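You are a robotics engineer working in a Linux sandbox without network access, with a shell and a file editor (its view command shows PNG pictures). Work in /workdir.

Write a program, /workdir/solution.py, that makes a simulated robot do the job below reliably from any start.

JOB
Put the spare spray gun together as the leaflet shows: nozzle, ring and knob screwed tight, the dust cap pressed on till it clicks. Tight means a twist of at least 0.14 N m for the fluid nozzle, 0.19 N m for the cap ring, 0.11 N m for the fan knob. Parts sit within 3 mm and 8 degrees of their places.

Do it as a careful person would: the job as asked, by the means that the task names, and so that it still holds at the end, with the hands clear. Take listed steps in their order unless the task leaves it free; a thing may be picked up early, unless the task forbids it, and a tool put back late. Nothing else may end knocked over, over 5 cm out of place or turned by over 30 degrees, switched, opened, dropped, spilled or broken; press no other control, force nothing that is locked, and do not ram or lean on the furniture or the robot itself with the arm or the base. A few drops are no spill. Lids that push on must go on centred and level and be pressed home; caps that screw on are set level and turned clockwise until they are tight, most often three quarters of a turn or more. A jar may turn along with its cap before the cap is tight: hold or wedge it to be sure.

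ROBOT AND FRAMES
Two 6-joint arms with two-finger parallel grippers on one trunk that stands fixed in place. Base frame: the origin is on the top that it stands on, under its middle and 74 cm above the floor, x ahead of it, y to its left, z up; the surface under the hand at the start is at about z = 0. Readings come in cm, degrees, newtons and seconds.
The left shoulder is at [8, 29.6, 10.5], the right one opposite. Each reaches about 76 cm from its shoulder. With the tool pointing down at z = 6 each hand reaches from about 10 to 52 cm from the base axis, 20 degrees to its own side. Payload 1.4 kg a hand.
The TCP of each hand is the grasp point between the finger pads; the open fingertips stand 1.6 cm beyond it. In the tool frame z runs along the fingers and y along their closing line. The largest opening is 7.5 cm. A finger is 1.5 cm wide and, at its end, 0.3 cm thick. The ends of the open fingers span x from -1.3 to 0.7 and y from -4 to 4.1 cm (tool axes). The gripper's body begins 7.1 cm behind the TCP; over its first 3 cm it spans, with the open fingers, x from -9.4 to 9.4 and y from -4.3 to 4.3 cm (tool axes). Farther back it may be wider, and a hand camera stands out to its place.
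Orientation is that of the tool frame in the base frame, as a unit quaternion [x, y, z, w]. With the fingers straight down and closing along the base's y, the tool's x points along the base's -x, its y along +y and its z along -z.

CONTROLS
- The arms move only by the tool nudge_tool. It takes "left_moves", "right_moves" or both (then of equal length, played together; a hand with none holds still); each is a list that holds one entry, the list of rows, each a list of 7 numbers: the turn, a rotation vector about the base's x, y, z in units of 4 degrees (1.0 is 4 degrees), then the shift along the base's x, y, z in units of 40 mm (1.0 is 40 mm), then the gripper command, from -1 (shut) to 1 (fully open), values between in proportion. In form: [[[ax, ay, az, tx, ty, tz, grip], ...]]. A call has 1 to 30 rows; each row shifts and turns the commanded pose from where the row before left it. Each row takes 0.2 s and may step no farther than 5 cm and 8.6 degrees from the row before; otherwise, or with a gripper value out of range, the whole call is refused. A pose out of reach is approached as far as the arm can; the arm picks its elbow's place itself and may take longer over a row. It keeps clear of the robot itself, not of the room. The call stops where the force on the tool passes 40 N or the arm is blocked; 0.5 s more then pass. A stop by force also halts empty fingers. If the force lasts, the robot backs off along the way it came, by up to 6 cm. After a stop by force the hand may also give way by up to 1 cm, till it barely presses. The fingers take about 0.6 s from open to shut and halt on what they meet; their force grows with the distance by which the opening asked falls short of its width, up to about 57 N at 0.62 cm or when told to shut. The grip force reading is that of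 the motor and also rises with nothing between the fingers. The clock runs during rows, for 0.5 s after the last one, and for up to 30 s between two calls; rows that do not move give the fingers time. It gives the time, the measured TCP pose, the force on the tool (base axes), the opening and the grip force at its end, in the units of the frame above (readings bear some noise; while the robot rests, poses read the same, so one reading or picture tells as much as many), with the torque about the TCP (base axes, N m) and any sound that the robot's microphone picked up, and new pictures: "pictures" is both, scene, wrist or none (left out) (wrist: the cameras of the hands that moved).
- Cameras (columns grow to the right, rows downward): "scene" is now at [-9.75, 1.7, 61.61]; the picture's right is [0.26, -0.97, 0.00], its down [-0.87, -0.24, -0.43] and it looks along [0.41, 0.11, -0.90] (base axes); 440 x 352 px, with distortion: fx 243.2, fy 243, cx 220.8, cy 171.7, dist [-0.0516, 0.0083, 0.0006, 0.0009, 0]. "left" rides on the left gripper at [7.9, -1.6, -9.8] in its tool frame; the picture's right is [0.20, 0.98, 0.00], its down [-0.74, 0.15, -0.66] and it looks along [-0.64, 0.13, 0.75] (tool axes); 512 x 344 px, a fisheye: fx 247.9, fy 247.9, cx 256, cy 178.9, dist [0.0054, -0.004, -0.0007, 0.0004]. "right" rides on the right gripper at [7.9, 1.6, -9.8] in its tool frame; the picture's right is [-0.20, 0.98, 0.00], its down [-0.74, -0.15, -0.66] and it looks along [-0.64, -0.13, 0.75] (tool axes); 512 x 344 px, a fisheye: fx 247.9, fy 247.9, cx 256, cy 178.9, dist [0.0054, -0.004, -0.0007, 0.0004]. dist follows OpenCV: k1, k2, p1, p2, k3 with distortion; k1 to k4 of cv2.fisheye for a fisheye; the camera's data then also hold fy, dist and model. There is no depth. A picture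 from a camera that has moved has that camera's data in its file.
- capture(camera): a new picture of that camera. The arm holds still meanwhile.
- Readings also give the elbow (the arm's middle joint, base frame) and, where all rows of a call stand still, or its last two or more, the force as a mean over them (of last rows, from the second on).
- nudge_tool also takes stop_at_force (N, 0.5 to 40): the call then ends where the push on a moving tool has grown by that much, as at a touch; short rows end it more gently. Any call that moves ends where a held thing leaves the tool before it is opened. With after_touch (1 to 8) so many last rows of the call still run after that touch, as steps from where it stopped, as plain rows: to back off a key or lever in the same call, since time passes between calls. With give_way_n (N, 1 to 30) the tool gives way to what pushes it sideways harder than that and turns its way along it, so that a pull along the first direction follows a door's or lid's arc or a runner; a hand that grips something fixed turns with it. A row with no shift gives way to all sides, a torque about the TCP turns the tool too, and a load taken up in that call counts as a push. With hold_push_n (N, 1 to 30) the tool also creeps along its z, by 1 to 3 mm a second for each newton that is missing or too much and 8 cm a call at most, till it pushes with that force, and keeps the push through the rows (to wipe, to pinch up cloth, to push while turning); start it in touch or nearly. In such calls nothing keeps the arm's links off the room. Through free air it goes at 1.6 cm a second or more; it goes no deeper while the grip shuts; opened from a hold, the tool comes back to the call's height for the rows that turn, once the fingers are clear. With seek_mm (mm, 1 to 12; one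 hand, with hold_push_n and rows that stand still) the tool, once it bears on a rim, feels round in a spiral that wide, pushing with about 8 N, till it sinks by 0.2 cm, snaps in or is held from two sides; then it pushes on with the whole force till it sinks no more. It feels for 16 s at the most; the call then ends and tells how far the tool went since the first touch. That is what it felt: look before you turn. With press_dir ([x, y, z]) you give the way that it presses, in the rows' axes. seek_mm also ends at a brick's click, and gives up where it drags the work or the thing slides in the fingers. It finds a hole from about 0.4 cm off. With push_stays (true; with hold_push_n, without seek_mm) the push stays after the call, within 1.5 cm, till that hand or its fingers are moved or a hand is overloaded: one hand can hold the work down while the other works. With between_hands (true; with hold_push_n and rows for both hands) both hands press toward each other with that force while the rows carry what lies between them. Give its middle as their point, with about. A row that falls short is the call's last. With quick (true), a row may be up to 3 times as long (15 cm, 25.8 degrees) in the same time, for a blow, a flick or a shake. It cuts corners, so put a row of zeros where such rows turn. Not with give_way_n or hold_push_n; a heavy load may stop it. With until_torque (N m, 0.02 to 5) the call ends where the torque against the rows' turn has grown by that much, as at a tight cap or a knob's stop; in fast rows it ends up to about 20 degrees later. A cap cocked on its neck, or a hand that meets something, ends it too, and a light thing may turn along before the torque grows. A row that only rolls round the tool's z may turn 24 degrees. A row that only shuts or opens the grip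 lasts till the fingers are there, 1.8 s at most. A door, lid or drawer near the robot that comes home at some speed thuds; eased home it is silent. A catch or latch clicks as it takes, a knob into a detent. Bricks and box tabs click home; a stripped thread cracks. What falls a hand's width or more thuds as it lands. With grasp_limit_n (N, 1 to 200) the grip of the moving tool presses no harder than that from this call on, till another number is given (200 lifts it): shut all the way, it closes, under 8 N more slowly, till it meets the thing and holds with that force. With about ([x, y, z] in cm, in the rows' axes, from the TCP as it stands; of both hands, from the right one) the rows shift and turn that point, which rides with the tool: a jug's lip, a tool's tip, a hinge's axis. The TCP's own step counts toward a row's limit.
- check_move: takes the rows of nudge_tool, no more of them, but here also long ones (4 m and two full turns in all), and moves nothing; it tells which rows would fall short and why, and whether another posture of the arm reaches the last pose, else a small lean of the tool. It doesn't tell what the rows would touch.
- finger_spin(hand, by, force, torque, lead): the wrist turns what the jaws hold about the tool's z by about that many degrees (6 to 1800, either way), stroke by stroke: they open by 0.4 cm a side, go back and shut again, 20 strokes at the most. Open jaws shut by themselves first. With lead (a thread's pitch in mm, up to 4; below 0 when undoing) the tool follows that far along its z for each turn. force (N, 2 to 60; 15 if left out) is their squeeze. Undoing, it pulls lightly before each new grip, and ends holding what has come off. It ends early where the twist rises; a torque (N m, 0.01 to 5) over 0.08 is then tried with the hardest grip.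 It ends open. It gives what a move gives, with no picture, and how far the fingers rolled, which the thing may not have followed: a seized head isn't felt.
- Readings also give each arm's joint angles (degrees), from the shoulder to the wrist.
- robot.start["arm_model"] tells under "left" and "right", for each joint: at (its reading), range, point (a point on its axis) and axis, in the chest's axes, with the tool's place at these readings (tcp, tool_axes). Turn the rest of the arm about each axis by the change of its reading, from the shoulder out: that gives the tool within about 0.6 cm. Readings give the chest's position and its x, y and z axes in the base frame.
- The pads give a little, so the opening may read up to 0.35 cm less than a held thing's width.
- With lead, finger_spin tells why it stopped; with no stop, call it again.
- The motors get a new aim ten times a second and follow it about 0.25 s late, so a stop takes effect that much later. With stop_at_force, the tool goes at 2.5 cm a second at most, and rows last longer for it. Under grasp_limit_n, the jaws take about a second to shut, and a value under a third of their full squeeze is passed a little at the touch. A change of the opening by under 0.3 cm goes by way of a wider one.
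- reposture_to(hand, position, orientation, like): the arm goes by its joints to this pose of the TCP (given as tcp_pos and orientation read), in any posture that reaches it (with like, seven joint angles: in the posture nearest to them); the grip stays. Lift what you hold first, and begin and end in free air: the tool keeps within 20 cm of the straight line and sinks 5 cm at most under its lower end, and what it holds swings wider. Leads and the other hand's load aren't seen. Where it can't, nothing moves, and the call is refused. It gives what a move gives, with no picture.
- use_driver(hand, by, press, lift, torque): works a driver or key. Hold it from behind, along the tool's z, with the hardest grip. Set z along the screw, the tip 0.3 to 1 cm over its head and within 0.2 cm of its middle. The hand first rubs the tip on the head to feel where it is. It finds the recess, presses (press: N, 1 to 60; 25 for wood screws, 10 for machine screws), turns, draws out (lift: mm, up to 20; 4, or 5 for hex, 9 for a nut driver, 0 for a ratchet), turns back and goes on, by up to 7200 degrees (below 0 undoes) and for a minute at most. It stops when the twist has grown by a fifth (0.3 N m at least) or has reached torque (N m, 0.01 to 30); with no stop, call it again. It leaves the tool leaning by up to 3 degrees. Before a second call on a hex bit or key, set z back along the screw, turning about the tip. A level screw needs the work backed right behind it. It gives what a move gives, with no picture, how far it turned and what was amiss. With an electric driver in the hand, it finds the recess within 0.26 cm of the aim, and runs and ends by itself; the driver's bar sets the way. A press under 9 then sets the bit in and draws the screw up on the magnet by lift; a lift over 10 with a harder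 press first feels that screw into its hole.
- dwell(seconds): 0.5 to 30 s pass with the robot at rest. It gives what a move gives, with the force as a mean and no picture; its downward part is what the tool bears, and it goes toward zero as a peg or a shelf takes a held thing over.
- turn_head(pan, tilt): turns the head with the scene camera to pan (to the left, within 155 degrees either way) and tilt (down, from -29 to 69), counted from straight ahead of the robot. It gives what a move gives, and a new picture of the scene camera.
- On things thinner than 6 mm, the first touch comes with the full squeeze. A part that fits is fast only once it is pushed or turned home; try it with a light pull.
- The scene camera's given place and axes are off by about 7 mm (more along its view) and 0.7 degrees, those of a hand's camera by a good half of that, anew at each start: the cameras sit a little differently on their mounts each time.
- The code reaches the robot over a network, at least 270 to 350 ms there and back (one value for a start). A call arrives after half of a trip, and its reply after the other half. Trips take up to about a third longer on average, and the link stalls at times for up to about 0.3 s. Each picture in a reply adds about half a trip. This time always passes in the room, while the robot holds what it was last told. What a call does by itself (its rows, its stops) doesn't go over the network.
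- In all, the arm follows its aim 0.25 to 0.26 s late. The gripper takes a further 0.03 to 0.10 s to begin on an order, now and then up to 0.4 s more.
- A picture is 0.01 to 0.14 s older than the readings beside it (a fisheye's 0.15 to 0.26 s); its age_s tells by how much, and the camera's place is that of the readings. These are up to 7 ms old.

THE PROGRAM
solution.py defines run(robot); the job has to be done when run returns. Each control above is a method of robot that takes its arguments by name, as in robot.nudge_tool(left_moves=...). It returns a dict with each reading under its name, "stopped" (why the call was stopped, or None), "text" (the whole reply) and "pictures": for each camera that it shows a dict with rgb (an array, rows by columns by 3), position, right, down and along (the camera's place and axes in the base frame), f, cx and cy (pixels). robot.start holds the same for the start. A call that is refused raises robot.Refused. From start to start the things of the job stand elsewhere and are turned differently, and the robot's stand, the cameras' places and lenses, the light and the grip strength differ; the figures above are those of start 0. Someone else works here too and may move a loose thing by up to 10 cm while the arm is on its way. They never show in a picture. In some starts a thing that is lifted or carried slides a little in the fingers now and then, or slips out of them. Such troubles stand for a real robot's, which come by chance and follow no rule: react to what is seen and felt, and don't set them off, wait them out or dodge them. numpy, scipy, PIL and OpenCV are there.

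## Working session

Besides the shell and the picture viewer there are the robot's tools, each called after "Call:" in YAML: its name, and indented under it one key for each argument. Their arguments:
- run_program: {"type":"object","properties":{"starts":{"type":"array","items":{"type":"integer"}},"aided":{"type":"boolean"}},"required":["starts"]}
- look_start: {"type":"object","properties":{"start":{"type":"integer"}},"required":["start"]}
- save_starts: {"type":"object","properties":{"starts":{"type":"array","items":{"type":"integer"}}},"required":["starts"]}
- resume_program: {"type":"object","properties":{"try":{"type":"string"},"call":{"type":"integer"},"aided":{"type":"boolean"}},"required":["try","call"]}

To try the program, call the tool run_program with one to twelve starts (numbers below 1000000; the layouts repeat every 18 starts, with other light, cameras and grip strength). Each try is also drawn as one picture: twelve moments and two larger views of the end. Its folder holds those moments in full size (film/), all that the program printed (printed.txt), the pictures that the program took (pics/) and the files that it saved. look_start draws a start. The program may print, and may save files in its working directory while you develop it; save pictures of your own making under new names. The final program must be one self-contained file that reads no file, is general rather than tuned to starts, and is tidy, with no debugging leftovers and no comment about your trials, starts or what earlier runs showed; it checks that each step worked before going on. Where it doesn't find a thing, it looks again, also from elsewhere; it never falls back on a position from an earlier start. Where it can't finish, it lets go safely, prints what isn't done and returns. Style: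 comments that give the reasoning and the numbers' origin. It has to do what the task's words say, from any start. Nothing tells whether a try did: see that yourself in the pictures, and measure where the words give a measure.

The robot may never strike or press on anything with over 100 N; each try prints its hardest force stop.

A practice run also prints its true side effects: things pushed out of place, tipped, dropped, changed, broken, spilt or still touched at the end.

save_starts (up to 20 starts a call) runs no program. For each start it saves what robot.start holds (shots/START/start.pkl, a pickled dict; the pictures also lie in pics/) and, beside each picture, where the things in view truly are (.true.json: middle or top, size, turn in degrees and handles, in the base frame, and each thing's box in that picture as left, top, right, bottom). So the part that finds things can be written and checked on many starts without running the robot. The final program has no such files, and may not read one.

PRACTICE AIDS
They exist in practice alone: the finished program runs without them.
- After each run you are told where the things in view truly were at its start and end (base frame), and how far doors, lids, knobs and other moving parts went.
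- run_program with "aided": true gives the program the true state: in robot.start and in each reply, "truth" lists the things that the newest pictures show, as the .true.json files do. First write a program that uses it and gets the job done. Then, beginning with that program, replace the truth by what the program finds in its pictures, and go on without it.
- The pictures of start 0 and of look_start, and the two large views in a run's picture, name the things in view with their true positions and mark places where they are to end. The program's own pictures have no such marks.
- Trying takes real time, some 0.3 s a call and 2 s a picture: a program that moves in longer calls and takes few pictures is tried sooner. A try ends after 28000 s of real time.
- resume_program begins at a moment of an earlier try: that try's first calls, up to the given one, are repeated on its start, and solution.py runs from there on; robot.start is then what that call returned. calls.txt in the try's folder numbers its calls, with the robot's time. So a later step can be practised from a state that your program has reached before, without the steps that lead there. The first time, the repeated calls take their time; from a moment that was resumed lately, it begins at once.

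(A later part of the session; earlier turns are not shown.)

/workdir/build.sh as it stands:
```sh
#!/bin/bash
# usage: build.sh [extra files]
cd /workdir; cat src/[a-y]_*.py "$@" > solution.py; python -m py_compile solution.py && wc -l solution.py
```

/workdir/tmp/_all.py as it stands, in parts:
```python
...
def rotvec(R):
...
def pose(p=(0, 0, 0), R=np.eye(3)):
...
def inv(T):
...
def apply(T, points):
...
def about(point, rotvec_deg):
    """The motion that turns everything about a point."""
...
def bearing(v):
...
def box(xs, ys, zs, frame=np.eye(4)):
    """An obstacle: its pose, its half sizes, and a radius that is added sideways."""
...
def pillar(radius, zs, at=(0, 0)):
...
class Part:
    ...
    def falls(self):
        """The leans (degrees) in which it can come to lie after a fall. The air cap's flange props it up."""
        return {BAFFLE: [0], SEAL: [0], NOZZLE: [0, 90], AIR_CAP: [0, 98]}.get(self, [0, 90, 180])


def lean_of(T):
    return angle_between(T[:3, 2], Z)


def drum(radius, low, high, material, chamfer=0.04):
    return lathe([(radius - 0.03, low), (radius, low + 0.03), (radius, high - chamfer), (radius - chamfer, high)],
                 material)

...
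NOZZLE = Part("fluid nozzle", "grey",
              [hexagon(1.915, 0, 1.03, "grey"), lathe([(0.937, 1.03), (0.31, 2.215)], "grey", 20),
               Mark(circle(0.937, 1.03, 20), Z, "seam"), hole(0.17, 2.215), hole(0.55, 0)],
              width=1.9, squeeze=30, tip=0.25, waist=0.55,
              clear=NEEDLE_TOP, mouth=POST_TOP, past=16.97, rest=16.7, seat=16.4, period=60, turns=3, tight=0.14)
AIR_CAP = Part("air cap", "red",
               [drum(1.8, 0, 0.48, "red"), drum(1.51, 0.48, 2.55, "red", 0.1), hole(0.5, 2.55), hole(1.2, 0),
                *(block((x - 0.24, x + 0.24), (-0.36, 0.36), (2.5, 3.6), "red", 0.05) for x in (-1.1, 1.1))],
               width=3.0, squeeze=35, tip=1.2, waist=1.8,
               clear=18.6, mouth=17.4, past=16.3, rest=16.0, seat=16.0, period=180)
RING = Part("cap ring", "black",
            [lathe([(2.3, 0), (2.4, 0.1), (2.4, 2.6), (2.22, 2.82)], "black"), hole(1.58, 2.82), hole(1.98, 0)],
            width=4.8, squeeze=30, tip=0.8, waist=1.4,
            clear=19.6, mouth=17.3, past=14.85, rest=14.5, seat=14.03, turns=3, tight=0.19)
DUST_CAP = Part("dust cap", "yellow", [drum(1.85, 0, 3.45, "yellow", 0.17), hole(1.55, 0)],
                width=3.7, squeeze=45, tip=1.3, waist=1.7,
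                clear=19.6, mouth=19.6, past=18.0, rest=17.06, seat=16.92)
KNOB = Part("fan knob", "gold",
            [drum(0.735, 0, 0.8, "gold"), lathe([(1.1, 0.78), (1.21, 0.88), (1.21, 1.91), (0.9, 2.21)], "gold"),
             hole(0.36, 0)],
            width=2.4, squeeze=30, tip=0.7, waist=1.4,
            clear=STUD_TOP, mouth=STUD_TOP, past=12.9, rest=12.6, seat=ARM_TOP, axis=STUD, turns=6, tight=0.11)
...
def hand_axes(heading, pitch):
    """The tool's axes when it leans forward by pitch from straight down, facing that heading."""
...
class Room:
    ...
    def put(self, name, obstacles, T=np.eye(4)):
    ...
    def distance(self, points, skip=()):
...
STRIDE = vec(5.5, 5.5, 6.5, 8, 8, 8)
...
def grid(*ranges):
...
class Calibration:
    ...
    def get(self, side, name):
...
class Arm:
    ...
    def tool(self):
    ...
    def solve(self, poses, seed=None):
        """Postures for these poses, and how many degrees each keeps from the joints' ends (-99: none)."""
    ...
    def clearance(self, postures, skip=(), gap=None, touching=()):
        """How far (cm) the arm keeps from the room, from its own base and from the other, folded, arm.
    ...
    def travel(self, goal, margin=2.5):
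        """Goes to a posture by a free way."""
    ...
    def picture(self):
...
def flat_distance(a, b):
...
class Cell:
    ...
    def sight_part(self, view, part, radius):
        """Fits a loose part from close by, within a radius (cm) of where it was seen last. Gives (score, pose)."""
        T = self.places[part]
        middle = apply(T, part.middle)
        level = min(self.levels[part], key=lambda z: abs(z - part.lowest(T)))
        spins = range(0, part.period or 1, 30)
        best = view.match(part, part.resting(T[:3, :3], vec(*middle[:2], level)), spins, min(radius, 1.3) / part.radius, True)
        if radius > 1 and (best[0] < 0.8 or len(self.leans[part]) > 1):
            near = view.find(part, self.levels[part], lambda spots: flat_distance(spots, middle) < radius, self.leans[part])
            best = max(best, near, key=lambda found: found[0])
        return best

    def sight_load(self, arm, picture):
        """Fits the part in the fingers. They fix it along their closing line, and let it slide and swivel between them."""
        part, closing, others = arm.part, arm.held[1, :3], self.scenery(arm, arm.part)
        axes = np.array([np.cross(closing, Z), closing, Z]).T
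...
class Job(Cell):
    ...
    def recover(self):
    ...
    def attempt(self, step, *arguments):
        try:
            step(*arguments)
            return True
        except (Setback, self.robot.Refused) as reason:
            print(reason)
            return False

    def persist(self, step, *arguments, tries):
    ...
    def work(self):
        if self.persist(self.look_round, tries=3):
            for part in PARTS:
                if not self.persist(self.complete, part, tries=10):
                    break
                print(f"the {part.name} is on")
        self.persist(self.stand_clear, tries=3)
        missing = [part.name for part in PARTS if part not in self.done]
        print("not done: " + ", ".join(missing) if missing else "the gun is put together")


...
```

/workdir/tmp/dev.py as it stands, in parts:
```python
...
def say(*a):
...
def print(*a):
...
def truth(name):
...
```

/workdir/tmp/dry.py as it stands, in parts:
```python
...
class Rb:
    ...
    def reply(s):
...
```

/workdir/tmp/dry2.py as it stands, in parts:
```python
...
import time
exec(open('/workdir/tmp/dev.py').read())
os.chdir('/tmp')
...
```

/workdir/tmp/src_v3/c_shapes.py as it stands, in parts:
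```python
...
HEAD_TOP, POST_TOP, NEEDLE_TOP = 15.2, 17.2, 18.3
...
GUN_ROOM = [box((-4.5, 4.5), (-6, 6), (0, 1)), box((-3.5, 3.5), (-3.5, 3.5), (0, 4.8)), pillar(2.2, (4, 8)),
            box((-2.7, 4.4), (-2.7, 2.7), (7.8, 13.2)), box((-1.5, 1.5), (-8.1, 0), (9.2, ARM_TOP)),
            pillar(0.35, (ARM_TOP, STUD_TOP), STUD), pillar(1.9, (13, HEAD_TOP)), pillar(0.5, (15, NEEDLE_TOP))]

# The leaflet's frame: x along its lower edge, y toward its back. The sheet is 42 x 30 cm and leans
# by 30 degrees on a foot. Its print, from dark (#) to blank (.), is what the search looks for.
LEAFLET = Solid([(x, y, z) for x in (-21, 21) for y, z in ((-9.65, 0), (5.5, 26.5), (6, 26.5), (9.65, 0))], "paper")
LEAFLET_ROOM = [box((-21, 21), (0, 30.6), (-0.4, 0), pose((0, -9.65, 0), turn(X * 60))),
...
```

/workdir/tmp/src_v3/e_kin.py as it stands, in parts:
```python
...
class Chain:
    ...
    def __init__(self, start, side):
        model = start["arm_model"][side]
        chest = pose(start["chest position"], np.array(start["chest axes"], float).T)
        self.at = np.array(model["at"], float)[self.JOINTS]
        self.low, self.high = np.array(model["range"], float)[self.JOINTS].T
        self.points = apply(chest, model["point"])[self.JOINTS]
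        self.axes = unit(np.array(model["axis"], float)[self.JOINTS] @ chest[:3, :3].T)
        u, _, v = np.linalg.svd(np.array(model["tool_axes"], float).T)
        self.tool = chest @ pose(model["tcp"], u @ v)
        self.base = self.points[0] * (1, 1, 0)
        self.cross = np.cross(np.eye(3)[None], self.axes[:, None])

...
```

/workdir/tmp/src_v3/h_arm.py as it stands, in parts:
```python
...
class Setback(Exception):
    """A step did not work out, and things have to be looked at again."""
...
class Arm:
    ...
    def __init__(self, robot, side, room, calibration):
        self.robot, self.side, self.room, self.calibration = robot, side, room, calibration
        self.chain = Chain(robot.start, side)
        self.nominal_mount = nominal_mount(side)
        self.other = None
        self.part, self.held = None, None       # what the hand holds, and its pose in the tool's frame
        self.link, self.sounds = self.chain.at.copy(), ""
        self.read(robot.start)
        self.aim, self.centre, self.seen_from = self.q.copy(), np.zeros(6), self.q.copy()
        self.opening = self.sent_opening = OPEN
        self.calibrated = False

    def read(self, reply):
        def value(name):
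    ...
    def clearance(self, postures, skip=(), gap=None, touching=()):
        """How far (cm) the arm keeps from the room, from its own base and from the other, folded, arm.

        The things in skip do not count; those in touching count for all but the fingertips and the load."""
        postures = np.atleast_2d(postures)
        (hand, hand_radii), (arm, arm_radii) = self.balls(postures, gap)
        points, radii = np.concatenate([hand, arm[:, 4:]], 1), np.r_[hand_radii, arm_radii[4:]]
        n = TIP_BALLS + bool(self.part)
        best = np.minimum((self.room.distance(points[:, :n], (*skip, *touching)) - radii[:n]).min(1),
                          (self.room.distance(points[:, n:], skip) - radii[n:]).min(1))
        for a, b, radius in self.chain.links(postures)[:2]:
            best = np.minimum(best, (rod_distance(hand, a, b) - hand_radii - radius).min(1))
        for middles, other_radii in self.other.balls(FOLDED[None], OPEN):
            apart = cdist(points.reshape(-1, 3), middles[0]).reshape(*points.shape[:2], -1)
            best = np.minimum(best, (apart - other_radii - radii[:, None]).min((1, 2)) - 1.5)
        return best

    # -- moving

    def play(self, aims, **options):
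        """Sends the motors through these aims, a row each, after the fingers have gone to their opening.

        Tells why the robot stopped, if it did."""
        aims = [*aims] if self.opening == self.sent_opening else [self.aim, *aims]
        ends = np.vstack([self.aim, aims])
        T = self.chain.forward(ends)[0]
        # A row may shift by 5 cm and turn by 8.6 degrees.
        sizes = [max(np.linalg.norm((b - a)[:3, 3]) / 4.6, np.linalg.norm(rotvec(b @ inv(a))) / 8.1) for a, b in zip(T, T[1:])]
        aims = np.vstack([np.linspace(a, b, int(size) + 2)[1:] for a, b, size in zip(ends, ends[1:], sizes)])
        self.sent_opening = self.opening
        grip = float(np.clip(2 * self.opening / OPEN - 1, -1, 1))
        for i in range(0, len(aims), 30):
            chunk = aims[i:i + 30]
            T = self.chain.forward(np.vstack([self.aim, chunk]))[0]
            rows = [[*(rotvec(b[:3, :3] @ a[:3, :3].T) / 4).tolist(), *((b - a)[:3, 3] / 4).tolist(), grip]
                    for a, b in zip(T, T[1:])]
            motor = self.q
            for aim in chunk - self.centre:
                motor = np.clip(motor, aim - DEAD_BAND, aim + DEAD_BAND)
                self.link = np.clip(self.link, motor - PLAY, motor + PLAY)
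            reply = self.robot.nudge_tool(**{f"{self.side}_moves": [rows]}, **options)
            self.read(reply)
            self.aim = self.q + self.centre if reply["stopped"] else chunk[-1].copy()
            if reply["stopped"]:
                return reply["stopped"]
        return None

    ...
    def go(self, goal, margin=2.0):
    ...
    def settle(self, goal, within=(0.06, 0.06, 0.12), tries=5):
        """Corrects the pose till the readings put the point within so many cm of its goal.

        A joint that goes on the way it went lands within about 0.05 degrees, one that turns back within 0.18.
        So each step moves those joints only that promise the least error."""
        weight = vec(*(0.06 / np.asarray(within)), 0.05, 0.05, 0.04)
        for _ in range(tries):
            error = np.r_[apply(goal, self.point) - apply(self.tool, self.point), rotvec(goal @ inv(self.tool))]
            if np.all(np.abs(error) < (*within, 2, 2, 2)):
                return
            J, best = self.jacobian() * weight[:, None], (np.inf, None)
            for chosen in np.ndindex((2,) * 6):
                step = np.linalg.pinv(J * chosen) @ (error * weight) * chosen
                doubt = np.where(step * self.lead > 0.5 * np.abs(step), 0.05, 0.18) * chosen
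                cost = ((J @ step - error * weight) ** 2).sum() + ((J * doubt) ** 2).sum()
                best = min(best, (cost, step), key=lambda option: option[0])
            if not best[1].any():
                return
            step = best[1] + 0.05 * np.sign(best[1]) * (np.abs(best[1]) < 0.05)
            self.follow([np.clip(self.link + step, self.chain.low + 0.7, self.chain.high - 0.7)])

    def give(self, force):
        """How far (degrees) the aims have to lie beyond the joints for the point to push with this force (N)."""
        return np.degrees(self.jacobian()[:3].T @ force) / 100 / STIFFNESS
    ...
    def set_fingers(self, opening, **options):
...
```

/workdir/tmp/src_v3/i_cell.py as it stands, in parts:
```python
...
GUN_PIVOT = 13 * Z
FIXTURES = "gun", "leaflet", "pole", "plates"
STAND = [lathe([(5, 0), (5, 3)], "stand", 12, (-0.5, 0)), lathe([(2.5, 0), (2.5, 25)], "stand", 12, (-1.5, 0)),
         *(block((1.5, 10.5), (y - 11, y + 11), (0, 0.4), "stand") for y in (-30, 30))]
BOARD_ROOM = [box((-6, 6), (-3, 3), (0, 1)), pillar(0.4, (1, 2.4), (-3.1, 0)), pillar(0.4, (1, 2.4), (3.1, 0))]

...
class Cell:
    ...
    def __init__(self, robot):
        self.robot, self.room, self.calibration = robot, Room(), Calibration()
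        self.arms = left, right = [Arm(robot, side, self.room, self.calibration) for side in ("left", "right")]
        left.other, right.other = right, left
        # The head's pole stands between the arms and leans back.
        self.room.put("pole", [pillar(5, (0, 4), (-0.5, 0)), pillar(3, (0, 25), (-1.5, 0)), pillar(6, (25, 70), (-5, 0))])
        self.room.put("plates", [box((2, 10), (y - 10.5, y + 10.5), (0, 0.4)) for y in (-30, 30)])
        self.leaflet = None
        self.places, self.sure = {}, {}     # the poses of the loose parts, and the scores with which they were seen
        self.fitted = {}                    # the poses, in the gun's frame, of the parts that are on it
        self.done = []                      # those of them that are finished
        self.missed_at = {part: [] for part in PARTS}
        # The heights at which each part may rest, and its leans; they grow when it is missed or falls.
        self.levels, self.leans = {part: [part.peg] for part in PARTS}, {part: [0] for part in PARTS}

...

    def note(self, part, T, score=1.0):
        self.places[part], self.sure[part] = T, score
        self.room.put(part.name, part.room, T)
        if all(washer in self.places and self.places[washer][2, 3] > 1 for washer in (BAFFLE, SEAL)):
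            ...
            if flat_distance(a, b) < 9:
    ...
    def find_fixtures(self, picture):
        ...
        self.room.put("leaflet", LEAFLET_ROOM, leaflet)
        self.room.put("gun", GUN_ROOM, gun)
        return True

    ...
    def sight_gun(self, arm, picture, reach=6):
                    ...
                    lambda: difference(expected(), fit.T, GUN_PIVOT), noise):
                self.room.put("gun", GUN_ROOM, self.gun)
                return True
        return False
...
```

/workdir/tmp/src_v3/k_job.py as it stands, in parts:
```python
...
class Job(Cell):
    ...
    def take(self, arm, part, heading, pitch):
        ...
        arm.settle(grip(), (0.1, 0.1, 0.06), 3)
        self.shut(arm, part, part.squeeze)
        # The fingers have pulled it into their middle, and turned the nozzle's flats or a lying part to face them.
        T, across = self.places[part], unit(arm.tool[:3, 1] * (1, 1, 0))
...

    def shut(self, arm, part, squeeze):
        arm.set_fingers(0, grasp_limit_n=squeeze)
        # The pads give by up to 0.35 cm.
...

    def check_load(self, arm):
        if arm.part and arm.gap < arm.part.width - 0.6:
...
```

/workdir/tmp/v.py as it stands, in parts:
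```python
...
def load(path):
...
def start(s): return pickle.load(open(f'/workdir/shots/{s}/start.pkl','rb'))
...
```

View /workdir/tmp/a.png

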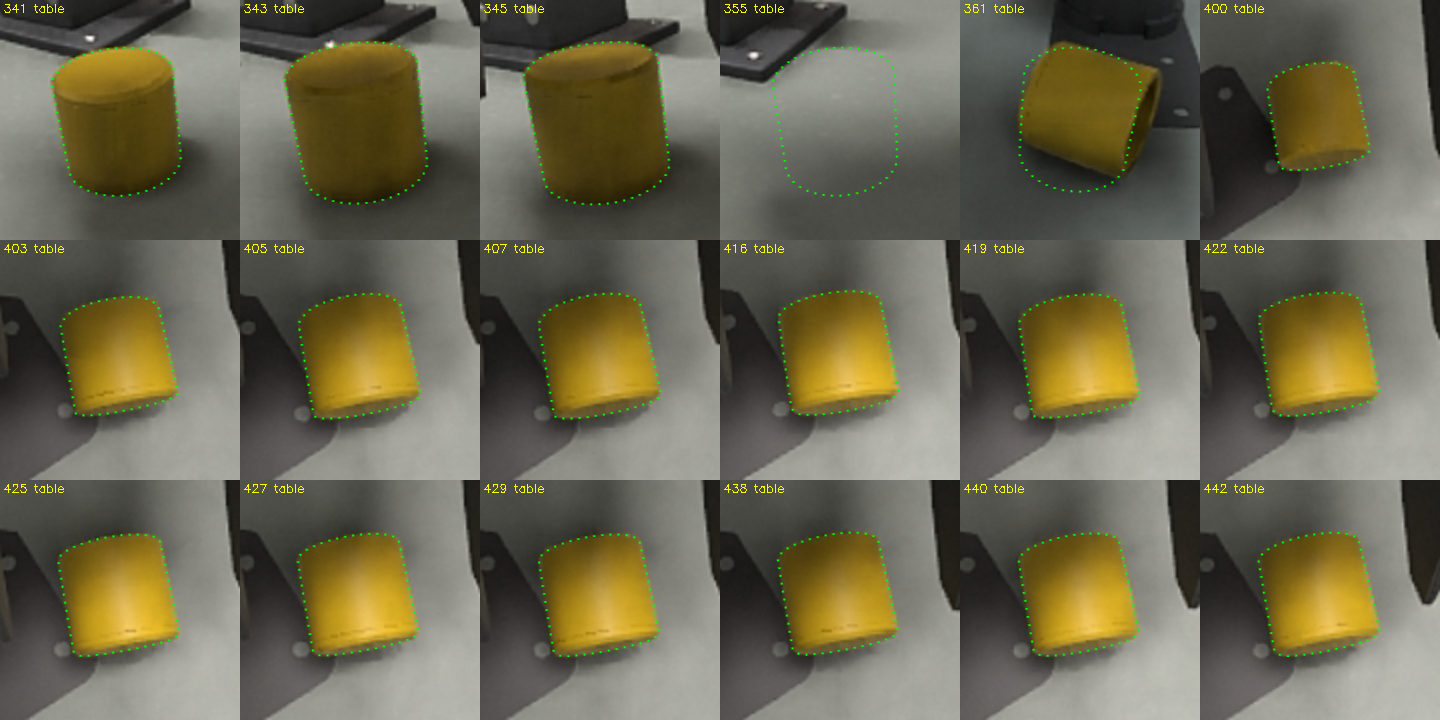

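```bash
cd /workdir && cat src/b_fit.py | sed -n 60,165p; cd tmp; python - <<'EOF'
from v import *
for f in sorted(glob.glob('../runs/*/log.pkl')):
    try: L=pickle.load(open(f,'rb'))
    except Exception as e: continue
    for i,(n,kw,r) in enumerate(L['calls']):
        if r.get('stopped') and 'left the tool' in r['stopped']:
            s='left' if 'left_moves' in kw else 'right'; print(f[8:-8],i+1,r['stopped'][:12],len(kw[s+'_moves'][0]),r[s+'_tcp_pos'],L['calls'][i-1][2].get(s+'_tcp_pos'),L['calls'][i-1][2].get(s+'_finger_gap'),r[s+'_finger_gap'],r.get('heard'))
EOF
```

```text
    a, b, c = slope[:, :-2], slope[:, 1:-1], slope[:, 2:]
    offset = (steps[2:-3] + 0.25) + 0.25 * (a - c) / np.minimum(a - 2 * b + c, -1e-6)
    level = b / (9 + 0.04 * colours[:, 2:-3].mean(-1))
    strength = np.where((b > a) & (b >= c), level ** 2 / (1 + level ** 2), 0)
    strength *= np.minimum(1, 1.8 * b / (b.max(1, keepdims=True) + 1e-6)) ** 0.5
    best = np.argsort(-strength, axis=1)[:, :4]
    return np.take_along_axis(offset, best, 1), np.take_along_axis(strength, best, 1)


def match_edges(offsets, strengths, expected, width):
    """For each point the likeliest edge near its expected offset, and how much to trust it."""
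    likely = strengths * np.exp(-0.5 * ((offsets - expected[:, None]) / width) ** 2)
    pick = likely.argmax(1)[:, None]
    top = np.take_along_axis(likely, pick, 1)[:, 0]
    trust = top * top / (likely.sum(1) + 0.08) / (top + 0.25)
    return np.take_along_axis(offsets, pick, 1)[:, 0], trust


def pixel_jacobian(picture, contour, T, pivot):
    """Pixels along each normal for a shift (cm) and a turn (degrees) about the pivot, in the shape's axes."""
    seen = apply(T, contour.points)
    by_shift = np.stack([((picture.project(seen + 0.01 * T[:3, i]) - contour.pixels) * contour.normals).sum(1)
                         for i in range(3)], -1) / 0.01
    return np.hstack([by_shift, np.radians(np.cross(contour.points - pivot, by_shift))])


def moved(T, step, pivot):
    return T @ pose(step[:3]) @ about(pivot, step[3:])


def difference(T0, T, pivot):
    D = inv(T0) @ T
    return np.r_[apply(D, pivot) - pivot, rotvec(D)]


def turned_spread(axes, spread):
    """The covariance of shifts and turns whose spreads are given along these axes (columns)."""
    both = np.kron(np.eye(2), axes)
    return both @ np.diag(np.square(spread)) @ both.T


class Fit:
    """The pose of a shape in a picture that best lays its edges on the picture's.

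    spread: how far the pose may be from the prior (three shifts in cm, three turns in degrees).
    support: the share of the outline that lies on an edge; cov: the uncertainty that remains."""

    def __init__(self, picture, pieces, prior, spread, others=(), pivot=(0, 0, 0), start=None, reach=6):
        pivot = np.asarray(pivot, float)
        spread = np.asarray(spread, float)
        stiffness = np.linalg.inv(spread) if spread.ndim == 2 else np.diag(1 / spread ** 2)
        self.T = prior if start is None else start
        self.support, self.count, self.cov = 0.0, 0, np.linalg.inv(stiffness)
        for reach, widths in ((reach, np.geomspace(reach / 2, 1.2, 6)), (3, (1.2, 1, 0.8)), (2, (0.8, 0.7, 0.7))):
            self.contour = Contour(picture, pieces, self.T, others)
            if len(self.contour.points) < 8:
                self.support = 0.0
                return
            offsets, strengths = edges_along(picture, self.contour, reach)
            J = pixel_jacobian(picture, self.contour, self.T, pivot)
            off, step = difference(prior, self.T, pivot), np.zeros(6)
            for width in np.repeat(widths, 2):
                found, trust = match_edges(offsets, strengths, J @ step, width)
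                # Neighbouring points err alike, so each counts as if it were good to 1 px only.
                H = (J.T * trust) @ J + stiffness
                step = np.linalg.solve(H, J.T @ (trust * found) - stiffness @ off)
            self.T = moved(self.T, step, pivot)
        self.errors, self.trust = found - J @ step, trust
        self.support, self.count, self.cov = float(np.mean(np.minimum(trust / 0.5, 1))), len(trust), np.linalg.inv(H)

    @property
    def evidence(self):
        """Points on an edge speak for a pose, and points off one twice as much against it."""
        return self.count * (self.support - 2 / 3)


def slide_to_edges(picture, pieces, T, others=(), reach=24, likeness=None):
    """The pose turned about the camera to where the outline meets most edges: a start for Fit.

    likeness maps a material to a picture of how well each pixel suits it."""
    contour = Contour(picture, pieces, T, others, spacing=3.5)
    if len(contour.points) < 8:
        return T
    soft = cv2.GaussianBlur(picture.rgb, (0, 0), 1.0)
    scale = 9 + 0.04 * soft.mean(-1, keepdims=True)
    gx, gy = (cv2.Sobel(soft, cv2.CV_32F, *d, ksize=3) / 4 / scale for d in ((1, 0), (0, 1)))
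    pad = reach + 4
    side = 2 * reach + 1
    gx, gy = (np.pad(g, ((pad, pad), (pad, pad), (0, 0))) for g in (gx, gy))
    likeness = {name: np.pad(image, pad) for name, image in (likeness or {}).items()}
    score = np.zeros((side, side))

    def window(image, pixel):
        u, v = np.rint(pixel).astype(int) + 4
        return image[v:v + side, u:u + side]

    for pixel, n, material in zip(contour.pixels, contour.normals, contour.materials):
        level = ((window(gx, pixel) * n[0] + window(gy, pixel) * n[1]) ** 2).sum(-1)
        score += level / (1 + level)
        if material in likeness:
            score += window(likeness[material], pixel - 2.5 * n) - window(likeness[material], pixel + 2.5 * n)
    shifts = np.moveaxis(np.mgrid[-reach:reach + 1, -reach:reach + 1], 0, -1)[..., ::-1]
    score *= 1 - 0.1 * (shifts ** 2).sum(-1) / reach ** 2
    shift = shifts[np.unravel_index(score.argmax(), score.shape)]
    middle = contour.pixels.mean(0)
    return pose(R=turn(swing(picture.rays(middle), picture.rays(middle + shift)))) @ T
008_start7 99 stopped in r 4 [37.07, 13.33, 5.55] [36.91, 13.34, 1.91] 1.86 0.0 None
008_start9 82 stopped in r 2 [25.27, 5.5, 17.48] [25.27, 5.47, 17.72] 1.65 0.93 thud
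010_start9 149 stopped in r 23 [25.69, 3.75, 23.05] None None 2.19 None
011_start1 672 stopped in r 4 [44.69, 22.32, 6.9] [44.66, 22.24, 3.36] 2.27 0.0 None
011_start11 321 stopped in r 4 [26.21, 2.96, 19.79] [25.54, 3.72, 19.27] 1.9 0.0 None
011_start7 955 stopped in r 4 [26.83, -2.47, 15.4] [26.36, -2.82, 14.68] 2.16 0.0 None
011_start9 869 stopped in r 1 [26.47, -2.76, 16.2] None None 0.0 None
016_start5 80 stopped in r 4 [33.46, 31.42, 6.9] [33.45, 31.41, 3.3] 1.83 0.03 None
```

```bash
cd /workdir && python - <<'EOF'
import re
def sub(f, a, b, n=1):
    s = open(f).read(); assert s.count(a) >= 1, (f, a); assert n == 0 or s.count(a) == n, (f, a, s.count(a)); open(f, 'w').write(s.replace(a, b))

sub('src/c_shapes.py', '''pillar(0.5, (15, NEEDLE_TOP))]
''', '''pillar(0.5, (15, NEEDLE_TOP))]
# The gun's stand is fast to a bench with a wall behind it and one to its right, and other things in its far corners.
BOOTH_ROOM = [box((48, 90), (-90, 90), (0, 90)), box((-90, 90), (-90, -62), (0, 90)),
              box((33, 48), (-62, -46), (0, 9)), box((33, 48), (44, 62), (0, 4))]
''')
sub('src/e_kin.py', '''        self.points = apply(chest''', '''        # Near the fifth joint's ends the wrist is straight, and rows no longer tell its other two joints where to go.
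        self.low[4], self.high[4] = self.low[4] + 18, self.high[4] - 18
        self.points = apply(chest''')
sub('src/i_cell.py', '''FIXTURES = "gun", "leaflet", "pole", "plates"
''', '''FIXTURES = "gun", "booth", "leaflet", "stand"
''')
sub('src/i_cell.py', '''BOARD_ROOM =''', '''# The head's pole stands between the arms and leans back. The robot keeps out of a box 6 cm high round the pole's
# foot and round each arm's base plate, as check_move shows.
STAND_ROOM = [pillar(3.5, (0, 25), (-1.5, 0)), pillar(6, (25, 70), (-5, 0)), box((-6, 4.5), (-5.5, 5.5), (0, 6)),
              *(box((2, 10), (y - 10.7, y + 10.7), (0, 6)) for y in (-30, 30))]
BOARD_ROOM =''')
s = open('src/i_cell.py').read()
i, j = s.index("        # The head's pole stands between the arms and leans back.\n        self.room"), s.index("        self.leaflet = None")
open('src/i_cell.py', 'w').write(s[:i] + '        self.room.put("stand", STAND_ROOM)\n' + s[j:])
sub('src/i_cell.py', '''        self.room.put("gun", GUN_ROOM, gun)
''', '''        self.note_gun()
''')
sub('src/i_cell.py', '''                self.room.put("gun", GUN_ROOM, self.gun)
''', '''                self.note_gun()
''')
sub('src/i_cell.py', '''    def note(self, part, T, score=1.0):''', '''    def note_gun(self):
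        self.room.put("gun", GUN_ROOM, self.gun)
        self.room.put("booth", BOOTH_ROOM, self.gun)

    def note(self, part, T, score=1.0):''')

sub('src/h_arm.py', '''        self.calibrated = False
''', '''        self.calibrated = False
        self.barred = []                        # postures at which it was held up
''')
sub('src/h_arm.py', '''(apart - other_radii - radii[:, None]).min((1, 2)) - 1.5)
''', '''(apart - other_radii - radii[:, None]).min((1, 2)) - 1.5)
        for q in self.barred:
            best = np.minimum(best, 1.5 * np.linalg.norm((postures - q) / STRIDE, axis=1) - 2)
''')
sub('src/h_arm.py', '''            self.aim = self.q + self.centre if reply["stopped"] else chunk[-1].copy()
            if reply["stopped"]:
                return reply["stopped"]
''', '''            # A row that falls short ends the call as a stop does, and the next rows count from where the hand is.
            stopped = "fell short" if "out of reach" in reply["text"] else reply["stopped"]
            self.aim = self.q + self.centre if stopped else chunk[-1].copy()
            if stopped:
                if "fell short" in stopped or "blocked" in stopped:
                    self.barred.append(self.q)
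                return stopped
''')
sub('src/h_arm.py', '''        for _ in range(tries):
            error = np.r_[apply(goal, self.point) - apply(self.tool, self.point), rotvec(goal @ inv(self.tool))]
            if np.all(np.abs(error) < (*within, 2, 2, 2)):
                return
''', '''        for _ in range(tries):
            error = np.r_[apply(goal, self.point) - apply(self.tool, self.point), rotvec(goal @ inv(self.tool))]
            if np.all(np.abs(error) < (*within, 2, 2, 2)):
                break
''')
sub('src/h_arm.py', '''            if not best[1].any():
                return
''', '''            if not best[1].any():
                break
''')
sub('src/h_arm.py', '''self.chain.low + 0.7, self.chain.high - 0.7)])
''', '''self.chain.low + 0.7, self.chain.high - 0.7)])
        if np.linalg.norm(apply(goal, self.point) - apply(self.tool, self.point)) > 0.6:
            raise Setback(f"something holds the {self.side} hand off its goal")
''')

sub('src/k_job.py', '''        self.shut(arm, part, part.squeeze)
        # The fingers have pulled''', '''        self.leans[part] = part.falls()     # a grip that fails may tip it over
        self.shut(arm, part, part.squeeze, lean_of(self.places[part]) > 45)
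        # The fingers have pulled''')
s = open('src/k_job.py').read()
i, j = s.index("    def shut(self"), s.index("    def check_load")
open('src/k_job.py', 'w').write(s[:i] + '''    def shut(self, arm, part, squeeze, lying=False):
        """The pads give by up to 0.35 cm. A lying part may be met at its widest: a flange, or the nozzle's corners."""
        def fits():
            return part.width - 0.4 < arm.gap < (2 * part.radius if lying else part.width) + 0.12

        arm.set_fingers(0, grasp_limit_n=squeeze)
        if not fits():
            arm.play([arm.aim] * 3)
        if not fits():
            raise Setback(f"the fingers closed to {arm.gap:.1f} cm on the {part.name}")

''' + s[j:])
sub('tmp/dev.py', '''def shut(self, arm, part, squeeze):
        try: super().shut(arm, part, squeeze)''', '''def shut(self, arm, part, squeeze, *a):
        try: super().shut(arm, part, squeeze, *a)''')
EOF
grep -n "FIXTURES\|\"pole\"\|\"plates\"" src/*.py tmp/dry*.py; cat tmp/dryall.sh; cat tmp/dry.py | head -120
```

```text
src/i_cell.py:6:FIXTURES = "gun", "booth", "leaflet", "stand"
src/i_cell.py:122:        loose = [name for name in self.room.things if name not in FIXTURES]
cd /workdir/tmp; sed "s#os.chdir('/tmp')#os.makedirs('/tmp/b',exist_ok=True); os.chdir('/tmp/b')#" dry2.py > dry3.py
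python dry2.py 0 1 2 3 4 5 6 7 8 | grep -v "is on\|put together" > o1.txt & python dry3.py 9 10 11 12 13 14 15 16 17 | grep -v "is on\|put together" > o2.txt; wait; cat o1.txt o2.txt | uniq -c | cut -c1-400
# kinematic dry run: follows rows exactly; pictures are the start's
import pickle,sys,copy,json,numpy as np,os
sys.path.insert(0,'/workdir'); os.chdir('/tmp')
import solution as S
from scipy.spatial.transform import Rotation as Rot
class Rb:
    class Refused(Exception): pass
    def __init__(s,n):
        s.start=pickle.load(open(f'/workdir/shots/{n}/start.pkl','rb')); s.c={h:S.Chain(s.start,h) for h in('left','right')}
        s.start['truth']=[t for c in ('scene','left','right') for t in json.load(open(f'/workdir/shots/{n}/pics/000_{c}.true.json'))['things']]
        s.q={h:c.at.copy() for h,c in s.c.items()}; s.g={h:7.5 for h in s.c}; s.n=0; s.rows=0
    def reply(s):
        r=dict(s.start); r['stopped']=None; r['time_s']=s.n*0.9+s.rows*.2; r['pictures']={}
        for h,c in s.c.items():
            T=c.forward(s.q[h])[0][0]; r[h+'_tcp_pos']=T[:3,3]; r[h+'_orientation']=Rot.from_matrix(T[:3,:3]).as_quat(); r[h+'_joint angles']=np.insert(s.q[h],2,0); r[h+'_finger_gap']=s.g[h]
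        return r
    def capture(s,camera): return dict(pictures={camera:s.start['pictures'][camera]})
    def nudge_tool(s,**k):
        s.n+=1
        for h,c in s.c.items():
            for row in k.get(h+'_moves',[[]])[0]:
                row=np.array(row); s.rows+=1; assert np.linalg.norm(row[:3])*4<=8.6 and np.linalg.norm(row[3:6])*4<=5,row
                T=c.forward(s.q[h])[0][0]; T=S.pose(T[:3,3]+row[3:6]*4,S.turn(row[:3]*4)@T[:3,:3])
                q,m=c.inverse(T,s.q[h]); s.q[h]=q[0]; s.g[h]=(row[6]+1)*3.75
                if not m[0] or (q[0]<c.low).any() or (q[0]>c.high).any(): print('LIMIT',h,q)
        return s.reply()
for n in sys.argv[1:]:
    r=Rb(n); S.run(r); print('calls',r.n,'rows',r.rows)
```

```bash
cd /workdir && cat > tmp/ed.py <<'EOF'
def sub(f, a, b, n=1):
    f = f if '/' in f else [x for x in __import__('glob').glob('/workdir/src/%s*' % f)][0]
    s = open(f).read(); assert s.count(a) >= 1, (f, a); assert n == 0 or s.count(a) == n, (f, a, s.count(a)); open(f, 'w').write(s.replace(a, b))
def cut(f, a, b, new):
    f = f if '/' in f else [x for x in __import__('glob').glob('/workdir/src/%s*' % f)][0]
    s = open(f).read(); i = s.index(a); j = s.index(b, i); open(f, 'w').write(s[:i] + new + s[j:])
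EOF
python - <<'EOF'
import sys; sys.path.insert(0,'/workdir/tmp')
from ed import *
sub('d_', '''.get(self, [0, 90, 180])
''', '''.get(self, [0, 90, 180])

    @property
    def two_faced(self):
        """Its outline is the same from both ends."""
        return self in (RING, DUST_CAP)

    def turned_over(self, T):
        return T @ about(self.middle, 180 * X)
''')
sub('i_', '''            best = max(best, near, key=lambda found: found[0])
        return best
''', '''            best = max(best, near, key=lambda found: found[0])
        score, seen = best
        if score and part.two_faced and seen[:3, 2] @ T[:3, 2] < -0.5:
            seen = part.turned_over(seen)
        return score, seen
''')
sub('k_', "tries=10", "tries=16")
sub('k_', '''        except (Setback, self.robot.Refused) as reason:''', '''        except (Setback, self.robot.Refused, np.linalg.LinAlgError) as reason:''')
EOF
cat > tmp/t_drop.py <<'EOF'

class Trial(Dev):
    def drop(self, arm, height, tilt):
        part = arm.part
        for _ in range(200):
            spots = grid((14, 45, 2.0), (-30, 31, 2.0), (0, 1))
            spots = spots[(self.room.distance(spots, ["table"]) > 6) & (flat_distance(spots, arm.tool[:3, 3]) < 16)]
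            spot = spots[self.rng.integers(len(spots))]
            pitch = 180 - lean_of(arm.tool)
            goal = pose(spot + Z * height, hand_axes(bearing(spot - arm.chain.base) + self.rng.uniform(-70, 70), pitch - tilt))
            q, room = arm.solve(goal)
            if room[0] > 3 and arm.clearance(q)[0] > 1: break
        arm.travel(q[0])
        arm.set_fingers(part.width + 1.5); arm.set_fingers(0); arm.play([arm.aim] * 3)
        say("DROPPED", part.name, height, tilt)
        self.attempt(self.check_load, arm); self.recover()
    def work(self):
        self.rng = np.random.default_rng(int(abs(self.robot.start["left_tcp_pos"][0] * 1000)))
        self.persist(self.look_round, tries=3)
        for part in [NOZZLE, KNOB, AIR_CAP, DUST_CAP, RING]:
            if not self.persist(self.fetch, part, tries=4): break
            arm = next(a for a in self.arms if a.part)
            self.drop(arm, self.rng.choice([5, 7, 12]), 55)
            t = self.robot.t
            ok = self.persist(self.fetch, part, tries=8)
            for a in self.arms:
                if a.part: a.picture()
            say("RESULT", part.name, ok, f"{self.robot.t - t:.0f}s", truth(part.name))
            self.persist(self.empty_hands, tries=3)
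        self.persist(self.stand_clear, tries=3)
EOF
./build.sh tmp/dev.py && bash tmp/dryall.sh
```

```text
2325 solution.py
      1 0 calls 19 time 43 cpu 3 relays 0 limits 0 [] ile "/workdir/tmp/_all.py", line 2153, in complete
      1     self.put_on(self.fetch(part))
      1                 ~~~~~~~~~~^^^^^^
      1   File "/workdir/tmp/_all.py", line 1799, in fetch
      1     self.take(arm, part, heading, pitch)
      1     ~~~~~~~~~^^^^^^^^^^^^^^^^^^^^^^^^^^^
      1   File "<string>", line 60, in take
      1   File "/workdir/tmp/_all.py", line 1832, in take
      1     self.shut(arm, part, part.squeeze, lean_of(self.places[part]) > 45)
      1     ~~~~~~~~~^^^^^^^^^^^^^^^^^^^^^^^^^^^^^^^^^^^^^^^^^^^^^^^^^^^^^^^^^^
      1   File "<string>", line 93, in shut
      1 TypeError: Stub.shut() takes 4 positional arguments but 5 were given
      1 
      1 [19 42s] end
      1 
      1 1 calls 19 time 44 cpu 3 relays 0 limits 0 [] ile "/workdir/tmp/_all.py", line 2153, in complete
      1     self.put_on(self.fetch(part))
      1                 ~~~~~~~~~~^^^^^^
      1   File "/workdir/tmp/_all.py", line 1799, in fetch
      1     self.take(arm, part, heading, pitch)
      1     ~~~~~~~~~^^^^^^^^^^^^^^^^^^^^^^^^^^^
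      1   File "<string>", line 60, in take
      1   File "/workdir/tmp/_all.py", line 1832, in take
      1     self.shut(arm, part, part.squeeze, lean_of(self.places[part]) > 45)
      1     ~~~~~~~~~^^^^^^^^^^^^^^^^^^^^^^^^^^^^^^^^^^^^^^^^^^^^^^^^^^^^^^^^^^
      1   File "<string>", line 93, in shut
      1 TypeError: Stub.shut() takes 4 positional arguments but 5 were given
      1 
      1 [19 44s] end
      1 
      1 2 calls 19 time 45 cpu 3 relays 0 limits 0 [] ile "/workdir/tmp/_all.py", line 2153, in complete
      1     self.put_on(self.fetch(part))
      1                 ~~~~~~~~~~^^^^^^
      1   File "/workdir/tmp/_all.py", line 1799, in fetch
      1     self.take(arm, part, heading, pitch)
      1     ~~~~~~~~~^^^^^^^^^^^^^^^^^^^^^^^^^^^
      1   File "<string>", line 60, in take
      1   File "/workdir/tmp/_all.py", line 1832, in take
      1     self.shut(arm, part, part.squeeze, lean_of(self.places[part]) > 45)
      1     ~~~~~~~~~^^^^^^^^^^^^^^^^^^^^^^^^^^^^^^^^^^^^^^^^^^^^^^^^^^^^^^^^^^
      1   File "<string>", line 93, in shut
      1 TypeError: Stub.shut() takes 4 positional arguments but 5 were given
      1 
      1 [19 44s] end
      1 
      1 3 calls 19 time 45 cpu 3 relays 0 limits 0 [] ile "/workdir/tmp/_all.py", line 2153, in complete
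      1     self.put_on(self.fetch(part))
      1                 ~~~~~~~~~~^^^^^^
      1   File "/workdir/tmp/_all.py", line 1799, in fetch
      1     self.take(arm, part, heading, pitch)
      1     ~~~~~~~~~^^^^^^^^^^^^^^^^^^^^^^^^^^^
      1   File "<string>", line 60, in take
      1   File "/workdir/tmp/_all.py", line 1832, in take
      1     self.shut(arm, part, part.squeeze, lean_of(self.places[part]) > 45)
      1     ~~~~~~~~~^^^^^^^^^^^^^^^^^^^^^^^^^^^^^^^^^^^^^^^^^^^^^^^^^^^^^^^^^^
      1   File "<string>", line 93, in shut
      1 TypeError: Stub.shut() takes 4 positional arguments but 5 were given
      1 
      1 [19 44s] end
      1 
      1 4 calls 19 time 45 cpu 3 relays 0 limits 0 [] ile "/workdir/tmp/_all.py", line 2153, in complete
      1     self.put_on(self.fetch(part))
      1                 ~~~~~~~~~~^^^^^^
      1   File "/workdir/tmp/_all.py", line 1799, in fetch
      1     self.take(arm, part, heading, pitch)
      1     ~~~~~~~~~^^^^^^^^^^^^^^^^^^^^^^^^^^^
      1   File "<string>", line 60, in take
      1   File "/workdir/tmp/_all.py", line 1832, in take
      1     self.shut(arm, part, part.squeeze, lean_of(self.places[part]) > 45)
      1     ~~~~~~~~~^^^^^^^^^^^^^^^^^^^^^^^^^^^^^^^^^^^^^^^^^^^^^^^^^^^^^^^^^^
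      1   File "<string>", line 93, in shut
      1 TypeError: Stub.shut() takes 4 positional arguments but 5 were given
      1 
      1 [19 44s] end
      1 
      1 5 calls 19 time 44 cpu 3 relays 0 limits 0 [] ile "/workdir/tmp/_all.py", line 2153, in complete
      1     self.put_on(self.fetch(part))
      1                 ~~~~~~~~~~^^^^^^
      1   File "/workdir/tmp/_all.py", line 1799, in fetch
      1     self.take(arm, part, heading, pitch)
      1     ~~~~~~~~~^^^^^^^^^^^^^^^^^^^^^^^^^^^
      1   File "<string>", line 60, in take
      1   File "/workdir/tmp/_all.py", line 1832, in take
      1     self.shut(arm, part, part.squeeze, lean_of(self.places[part]) > 45)
      1     ~~~~~~~~~^^^^^^^^^^^^^^^^^^^^^^^^^^^^^^^^^^^^^^^^^^^^^^^^^^^^^^^^^^
      1   File "<string>", line 93, in shut
      1 TypeError: Stub.shut() takes 4 positional arguments but 5 were given
      1 
      1 [19 43s] end
      1 
      1 6 calls 19 time 44 cpu 3 relays 0 limits 0 [] ile "/workdir/tmp/_all.py", line 2153, in complete
      1     self.put_on(self.fetch(part))
      1                 ~~~~~~~~~~^^^^^^
      1   File "/workdir/tmp/_all.py", line 1799, in fetch
      1     self.take(arm, part, heading, pitch)
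      1     ~~~~~~~~~^^^^^^^^^^^^^^^^^^^^^^^^^^^
      1   File "<string>", line 60, in take
      1   File "/workdir/tmp/_all.py", line 1832, in take
      1     self.shut(arm, part, part.squeeze, lean_of(self.places[part]) > 45)
      1     ~~~~~~~~~^^^^^^^^^^^^^^^^^^^^^^^^^^^^^^^^^^^^^^^^^^^^^^^^^^^^^^^^^^
      1   File "<string>", line 93, in shut
      1 TypeError: Stub.shut() takes 4 positional arguments but 5 were given
      1 
      1 [19 44s] end
      1 
      1 7 calls 19 time 44 cpu 3 relays 0 limits 0 [] ile "/workdir/tmp/_all.py", line 2153, in complete
      1     self.put_on(self.fetch(part))
      1                 ~~~~~~~~~~^^^^^^
      1   File "/workdir/tmp/_all.py", line 1799, in fetch
      1     self.take(arm, part, heading, pitch)
      1     ~~~~~~~~~^^^^^^^^^^^^^^^^^^^^^^^^^^^
      1   File "<string>", line 60, in take
      1   File "/workdir/tmp/_all.py", line 1832, in take
      1     self.shut(arm, part, part.squeeze, lean_of(self.places[part]) > 45)
      1     ~~~~~~~~~^^^^^^^^^^^^^^^^^^^^^^^^^^^^^^^^^^^^^^^^^^^^^^^^^^^^^^^^^^
      1   File "<string>", line 93, in shut
      1 TypeError: Stub.shut() takes 4 positional arguments but 5 were given
      1 
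      1 [19 43s] end
      1 
      1 8 calls 19 time 45 cpu 3 relays 0 limits 0 [] ile "/workdir/tmp/_all.py", line 2153, in complete
      1     self.put_on(self.fetch(part))
      1                 ~~~~~~~~~~^^^^^^
      1   File "/workdir/tmp/_all.py", line 1799, in fetch
      1     self.take(arm, part, heading, pitch)
      1     ~~~~~~~~~^^^^^^^^^^^^^^^^^^^^^^^^^^^
      1   File "<string>", line 60, in take
      1   File "/workdir/tmp/_all.py", line 1832, in take
      1     self.shut(arm, part, part.squeeze, lean_of(self.places[part]) > 45)
      1     ~~~~~~~~~^^^^^^^^^^^^^^^^^^^^^^^^^^^^^^^^^^^^^^^^^^^^^^^^^^^^^^^^^^
      1   File "<string>", line 93, in shut
      1 TypeError: Stub.shut() takes 4 positional arguments but 5 were given
      1 
      1 [19 44s] end
      1 
      1 9 calls 19 time 44 cpu 3 relays 0 limits 0 [] ile "/workdir/tmp/_all.py", line 2153, in complete
      1     self.put_on(self.fetch(part))
      1                 ~~~~~~~~~~^^^^^^
      1   File "/workdir/tmp/_all.py", line 1799, in fetch
      1     self.take(arm, part, heading, pitch)
      1     ~~~~~~~~~^^^^^^^^^^^^^^^^^^^^^^^^^^^
      1   File "<string>", line 60, in take
      1   File "/workdir/tmp/_all.py", line 1832, in take
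      1     self.shut(arm, part, part.squeeze, lean_of(self.places[part]) > 45)
      1     ~~~~~~~~~^^^^^^^^^^^^^^^^^^^^^^^^^^^^^^^^^^^^^^^^^^^^^^^^^^^^^^^^^^
      1   File "<string>", line 93, in shut
      1 TypeError: Stub.shut() takes 4 positional arguments but 5 were given
      1 
      1 [19 43s] end
      1 
      1 10 calls 19 time 46 cpu 3 relays 0 limits 0 [] ile "/workdir/tmp/_all.py", line 2153, in complete
      1     self.put_on(self.fetch(part))
      1                 ~~~~~~~~~~^^^^^^
      1   File "/workdir/tmp/_all.py", line 1799, in fetch
      1     self.take(arm, part, heading, pitch)
      1     ~~~~~~~~~^^^^^^^^^^^^^^^^^^^^^^^^^^^
      1   File "<string>", line 60, in take
      1   File "/workdir/tmp/_all.py", line 1832, in take
      1     self.shut(arm, part, part.squeeze, lean_of(self.places[part]) > 45)
      1     ~~~~~~~~~^^^^^^^^^^^^^^^^^^^^^^^^^^^^^^^^^^^^^^^^^^^^^^^^^^^^^^^^^^
      1   File "<string>", line 93, in shut
      1 TypeError: Stub.shut() takes 4 positional arguments but 5 were given
      1 
      1 [19 45s] end
      1 
      1 11 calls 19 time 43 cpu 3 relays 0 limits 0 [] ile "/workdir/tmp/_all.py", line 2153, in complete
      1     self.put_on(self.fetch(part))
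      1                 ~~~~~~~~~~^^^^^^
      1   File "/workdir/tmp/_all.py", line 1799, in fetch
      1     self.take(arm, part, heading, pitch)
      1     ~~~~~~~~~^^^^^^^^^^^^^^^^^^^^^^^^^^^
      1   File "<string>", line 60, in take
      1   File "/workdir/tmp/_all.py", line 1832, in take
      1     self.shut(arm, part, part.squeeze, lean_of(self.places[part]) > 45)
      1     ~~~~~~~~~^^^^^^^^^^^^^^^^^^^^^^^^^^^^^^^^^^^^^^^^^^^^^^^^^^^^^^^^^^
      1   File "<string>", line 93, in shut
      1 TypeError: Stub.shut() takes 4 positional arguments but 5 were given
      1 
      1 [19 42s] end
      1 
      1 12 calls 19 time 45 cpu 3 relays 0 limits 0 [] ile "/workdir/tmp/_all.py", line 2153, in complete
      1     self.put_on(self.fetch(part))
      1                 ~~~~~~~~~~^^^^^^
      1   File "/workdir/tmp/_all.py", line 1799, in fetch
      1     self.take(arm, part, heading, pitch)
      1     ~~~~~~~~~^^^^^^^^^^^^^^^^^^^^^^^^^^^
      1   File "<string>", line 60, in take
      1   File "/workdir/tmp/_all.py", line 1832, in take
      1     self.shut(arm, part, part.squeeze, lean_of(self.places[part]) > 45)
      1     ~~~~~~~~~^^^^^^^^^^^^^^^^^^^^^^^^^^^^^^^^^^^^^^^^^^^^^^^^^^^^^^^^^^
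      1   File "<string>", line 93, in shut
      1 TypeError: Stub.shut() takes 4 positional arguments but 5 were given
      1 
      1 [19 44s] end
      1 
      1 13 calls 19 time 45 cpu 3 relays 0 limits 0 [] ile "/workdir/tmp/_all.py", line 2153, in complete
      1     self.put_on(self.fetch(part))
      1                 ~~~~~~~~~~^^^^^^
      1   File "/workdir/tmp/_all.py", line 1799, in fetch
      1     self.take(arm, part, heading, pitch)
      1     ~~~~~~~~~^^^^^^^^^^^^^^^^^^^^^^^^^^^
      1   File "<string>", line 60, in take
      1   File "/workdir/tmp/_all.py", line 1832, in take
      1     self.shut(arm, part, part.squeeze, lean_of(self.places[part]) > 45)
      1     ~~~~~~~~~^^^^^^^^^^^^^^^^^^^^^^^^^^^^^^^^^^^^^^^^^^^^^^^^^^^^^^^^^^
      1   File "<string>", line 93, in shut
      1 TypeError: Stub.shut() takes 4 positional arguments but 5 were given
      1 
      1 [19 44s] end
      1 
      1 14 calls 19 time 50 cpu 3 relays 0 limits 0 [] ile "/workdir/tmp/_all.py", line 2153, in complete
      1     self.put_on(self.fetch(part))
      1                 ~~~~~~~~~~^^^^^^
      1   File "/workdir/tmp/_all.py", line 1799, in fetch
      1     self.take(arm, part, heading, pitch)
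      1     ~~~~~~~~~^^^^^^^^^^^^^^^^^^^^^^^^^^^
      1   File "<string>", line 60, in take
      1   File "/workdir/tmp/_all.py", line 1832, in take
      1     self.shut(arm, part, part.squeeze, lean_of(self.places[part]) > 45)
      1     ~~~~~~~~~^^^^^^^^^^^^^^^^^^^^^^^^^^^^^^^^^^^^^^^^^^^^^^^^^^^^^^^^^^
      1   File "<string>", line 93, in shut
      1 TypeError: Stub.shut() takes 4 positional arguments but 5 were given
      1 
      1 [19 49s] end
      1 
      1 15 calls 19 time 45 cpu 3 relays 0 limits 0 [] ile "/workdir/tmp/_all.py", line 2153, in complete
      1     self.put_on(self.fetch(part))
      1                 ~~~~~~~~~~^^^^^^
      1   File "/workdir/tmp/_all.py", line 1799, in fetch
      1     self.take(arm, part, heading, pitch)
      1     ~~~~~~~~~^^^^^^^^^^^^^^^^^^^^^^^^^^^
      1   File "<string>", line 60, in take
      1   File "/workdir/tmp/_all.py", line 1832, in take
      1     self.shut(arm, part, part.squeeze, lean_of(self.places[part]) > 45)
      1     ~~~~~~~~~^^^^^^^^^^^^^^^^^^^^^^^^^^^^^^^^^^^^^^^^^^^^^^^^^^^^^^^^^^
      1   File "<string>", line 93, in shut
      1 TypeError: Stub.shut() takes 4 positional arguments but 5 were given
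      1 
      1 [19 44s] end
      1 
      1 16 calls 19 time 45 cpu 3 relays 0 limits 0 [] ile "/workdir/tmp/_all.py", line 2153, in complete
      1     self.put_on(self.fetch(part))
      1                 ~~~~~~~~~~^^^^^^
      1   File "/workdir/tmp/_all.py", line 1799, in fetch
      1     self.take(arm, part, heading, pitch)
      1     ~~~~~~~~~^^^^^^^^^^^^^^^^^^^^^^^^^^^
      1   File "<string>", line 60, in take
      1   File "/workdir/tmp/_all.py", line 1832, in take
      1     self.shut(arm, part, part.squeeze, lean_of(self.places[part]) > 45)
      1     ~~~~~~~~~^^^^^^^^^^^^^^^^^^^^^^^^^^^^^^^^^^^^^^^^^^^^^^^^^^^^^^^^^^
      1   File "<string>", line 93, in shut
      1 TypeError: Stub.shut() takes 4 positional arguments but 5 were given
      1 
      1 [19 44s] end
      1 
      1 17 calls 19 time 44 cpu 3 relays 0 limits 0 [] ile "/workdir/tmp/_all.py", line 2153, in complete
      1     self.put_on(self.fetch(part))
      1                 ~~~~~~~~~~^^^^^^
      1   File "/workdir/tmp/_all.py", line 1799, in fetch
      1     self.take(arm, part, heading, pitch)
      1     ~~~~~~~~~^^^^^^^^^^^^^^^^^^^^^^^^^^^
      1   File "<string>", line 60, in take
      1   File "/workdir/tmp/_all.py", line 1832, in take
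      1     self.shut(arm, part, part.squeeze, lean_of(self.places[part]) > 45)
      1     ~~~~~~~~~^^^^^^^^^^^^^^^^^^^^^^^^^^^^^^^^^^^^^^^^^^^^^^^^^^^^^^^^^^
      1   File "<string>", line 93, in shut
      1 TypeError: Stub.shut() takes 4 positional arguments but 5 were given
      1 
      1 [19 43s] end
      1 
```

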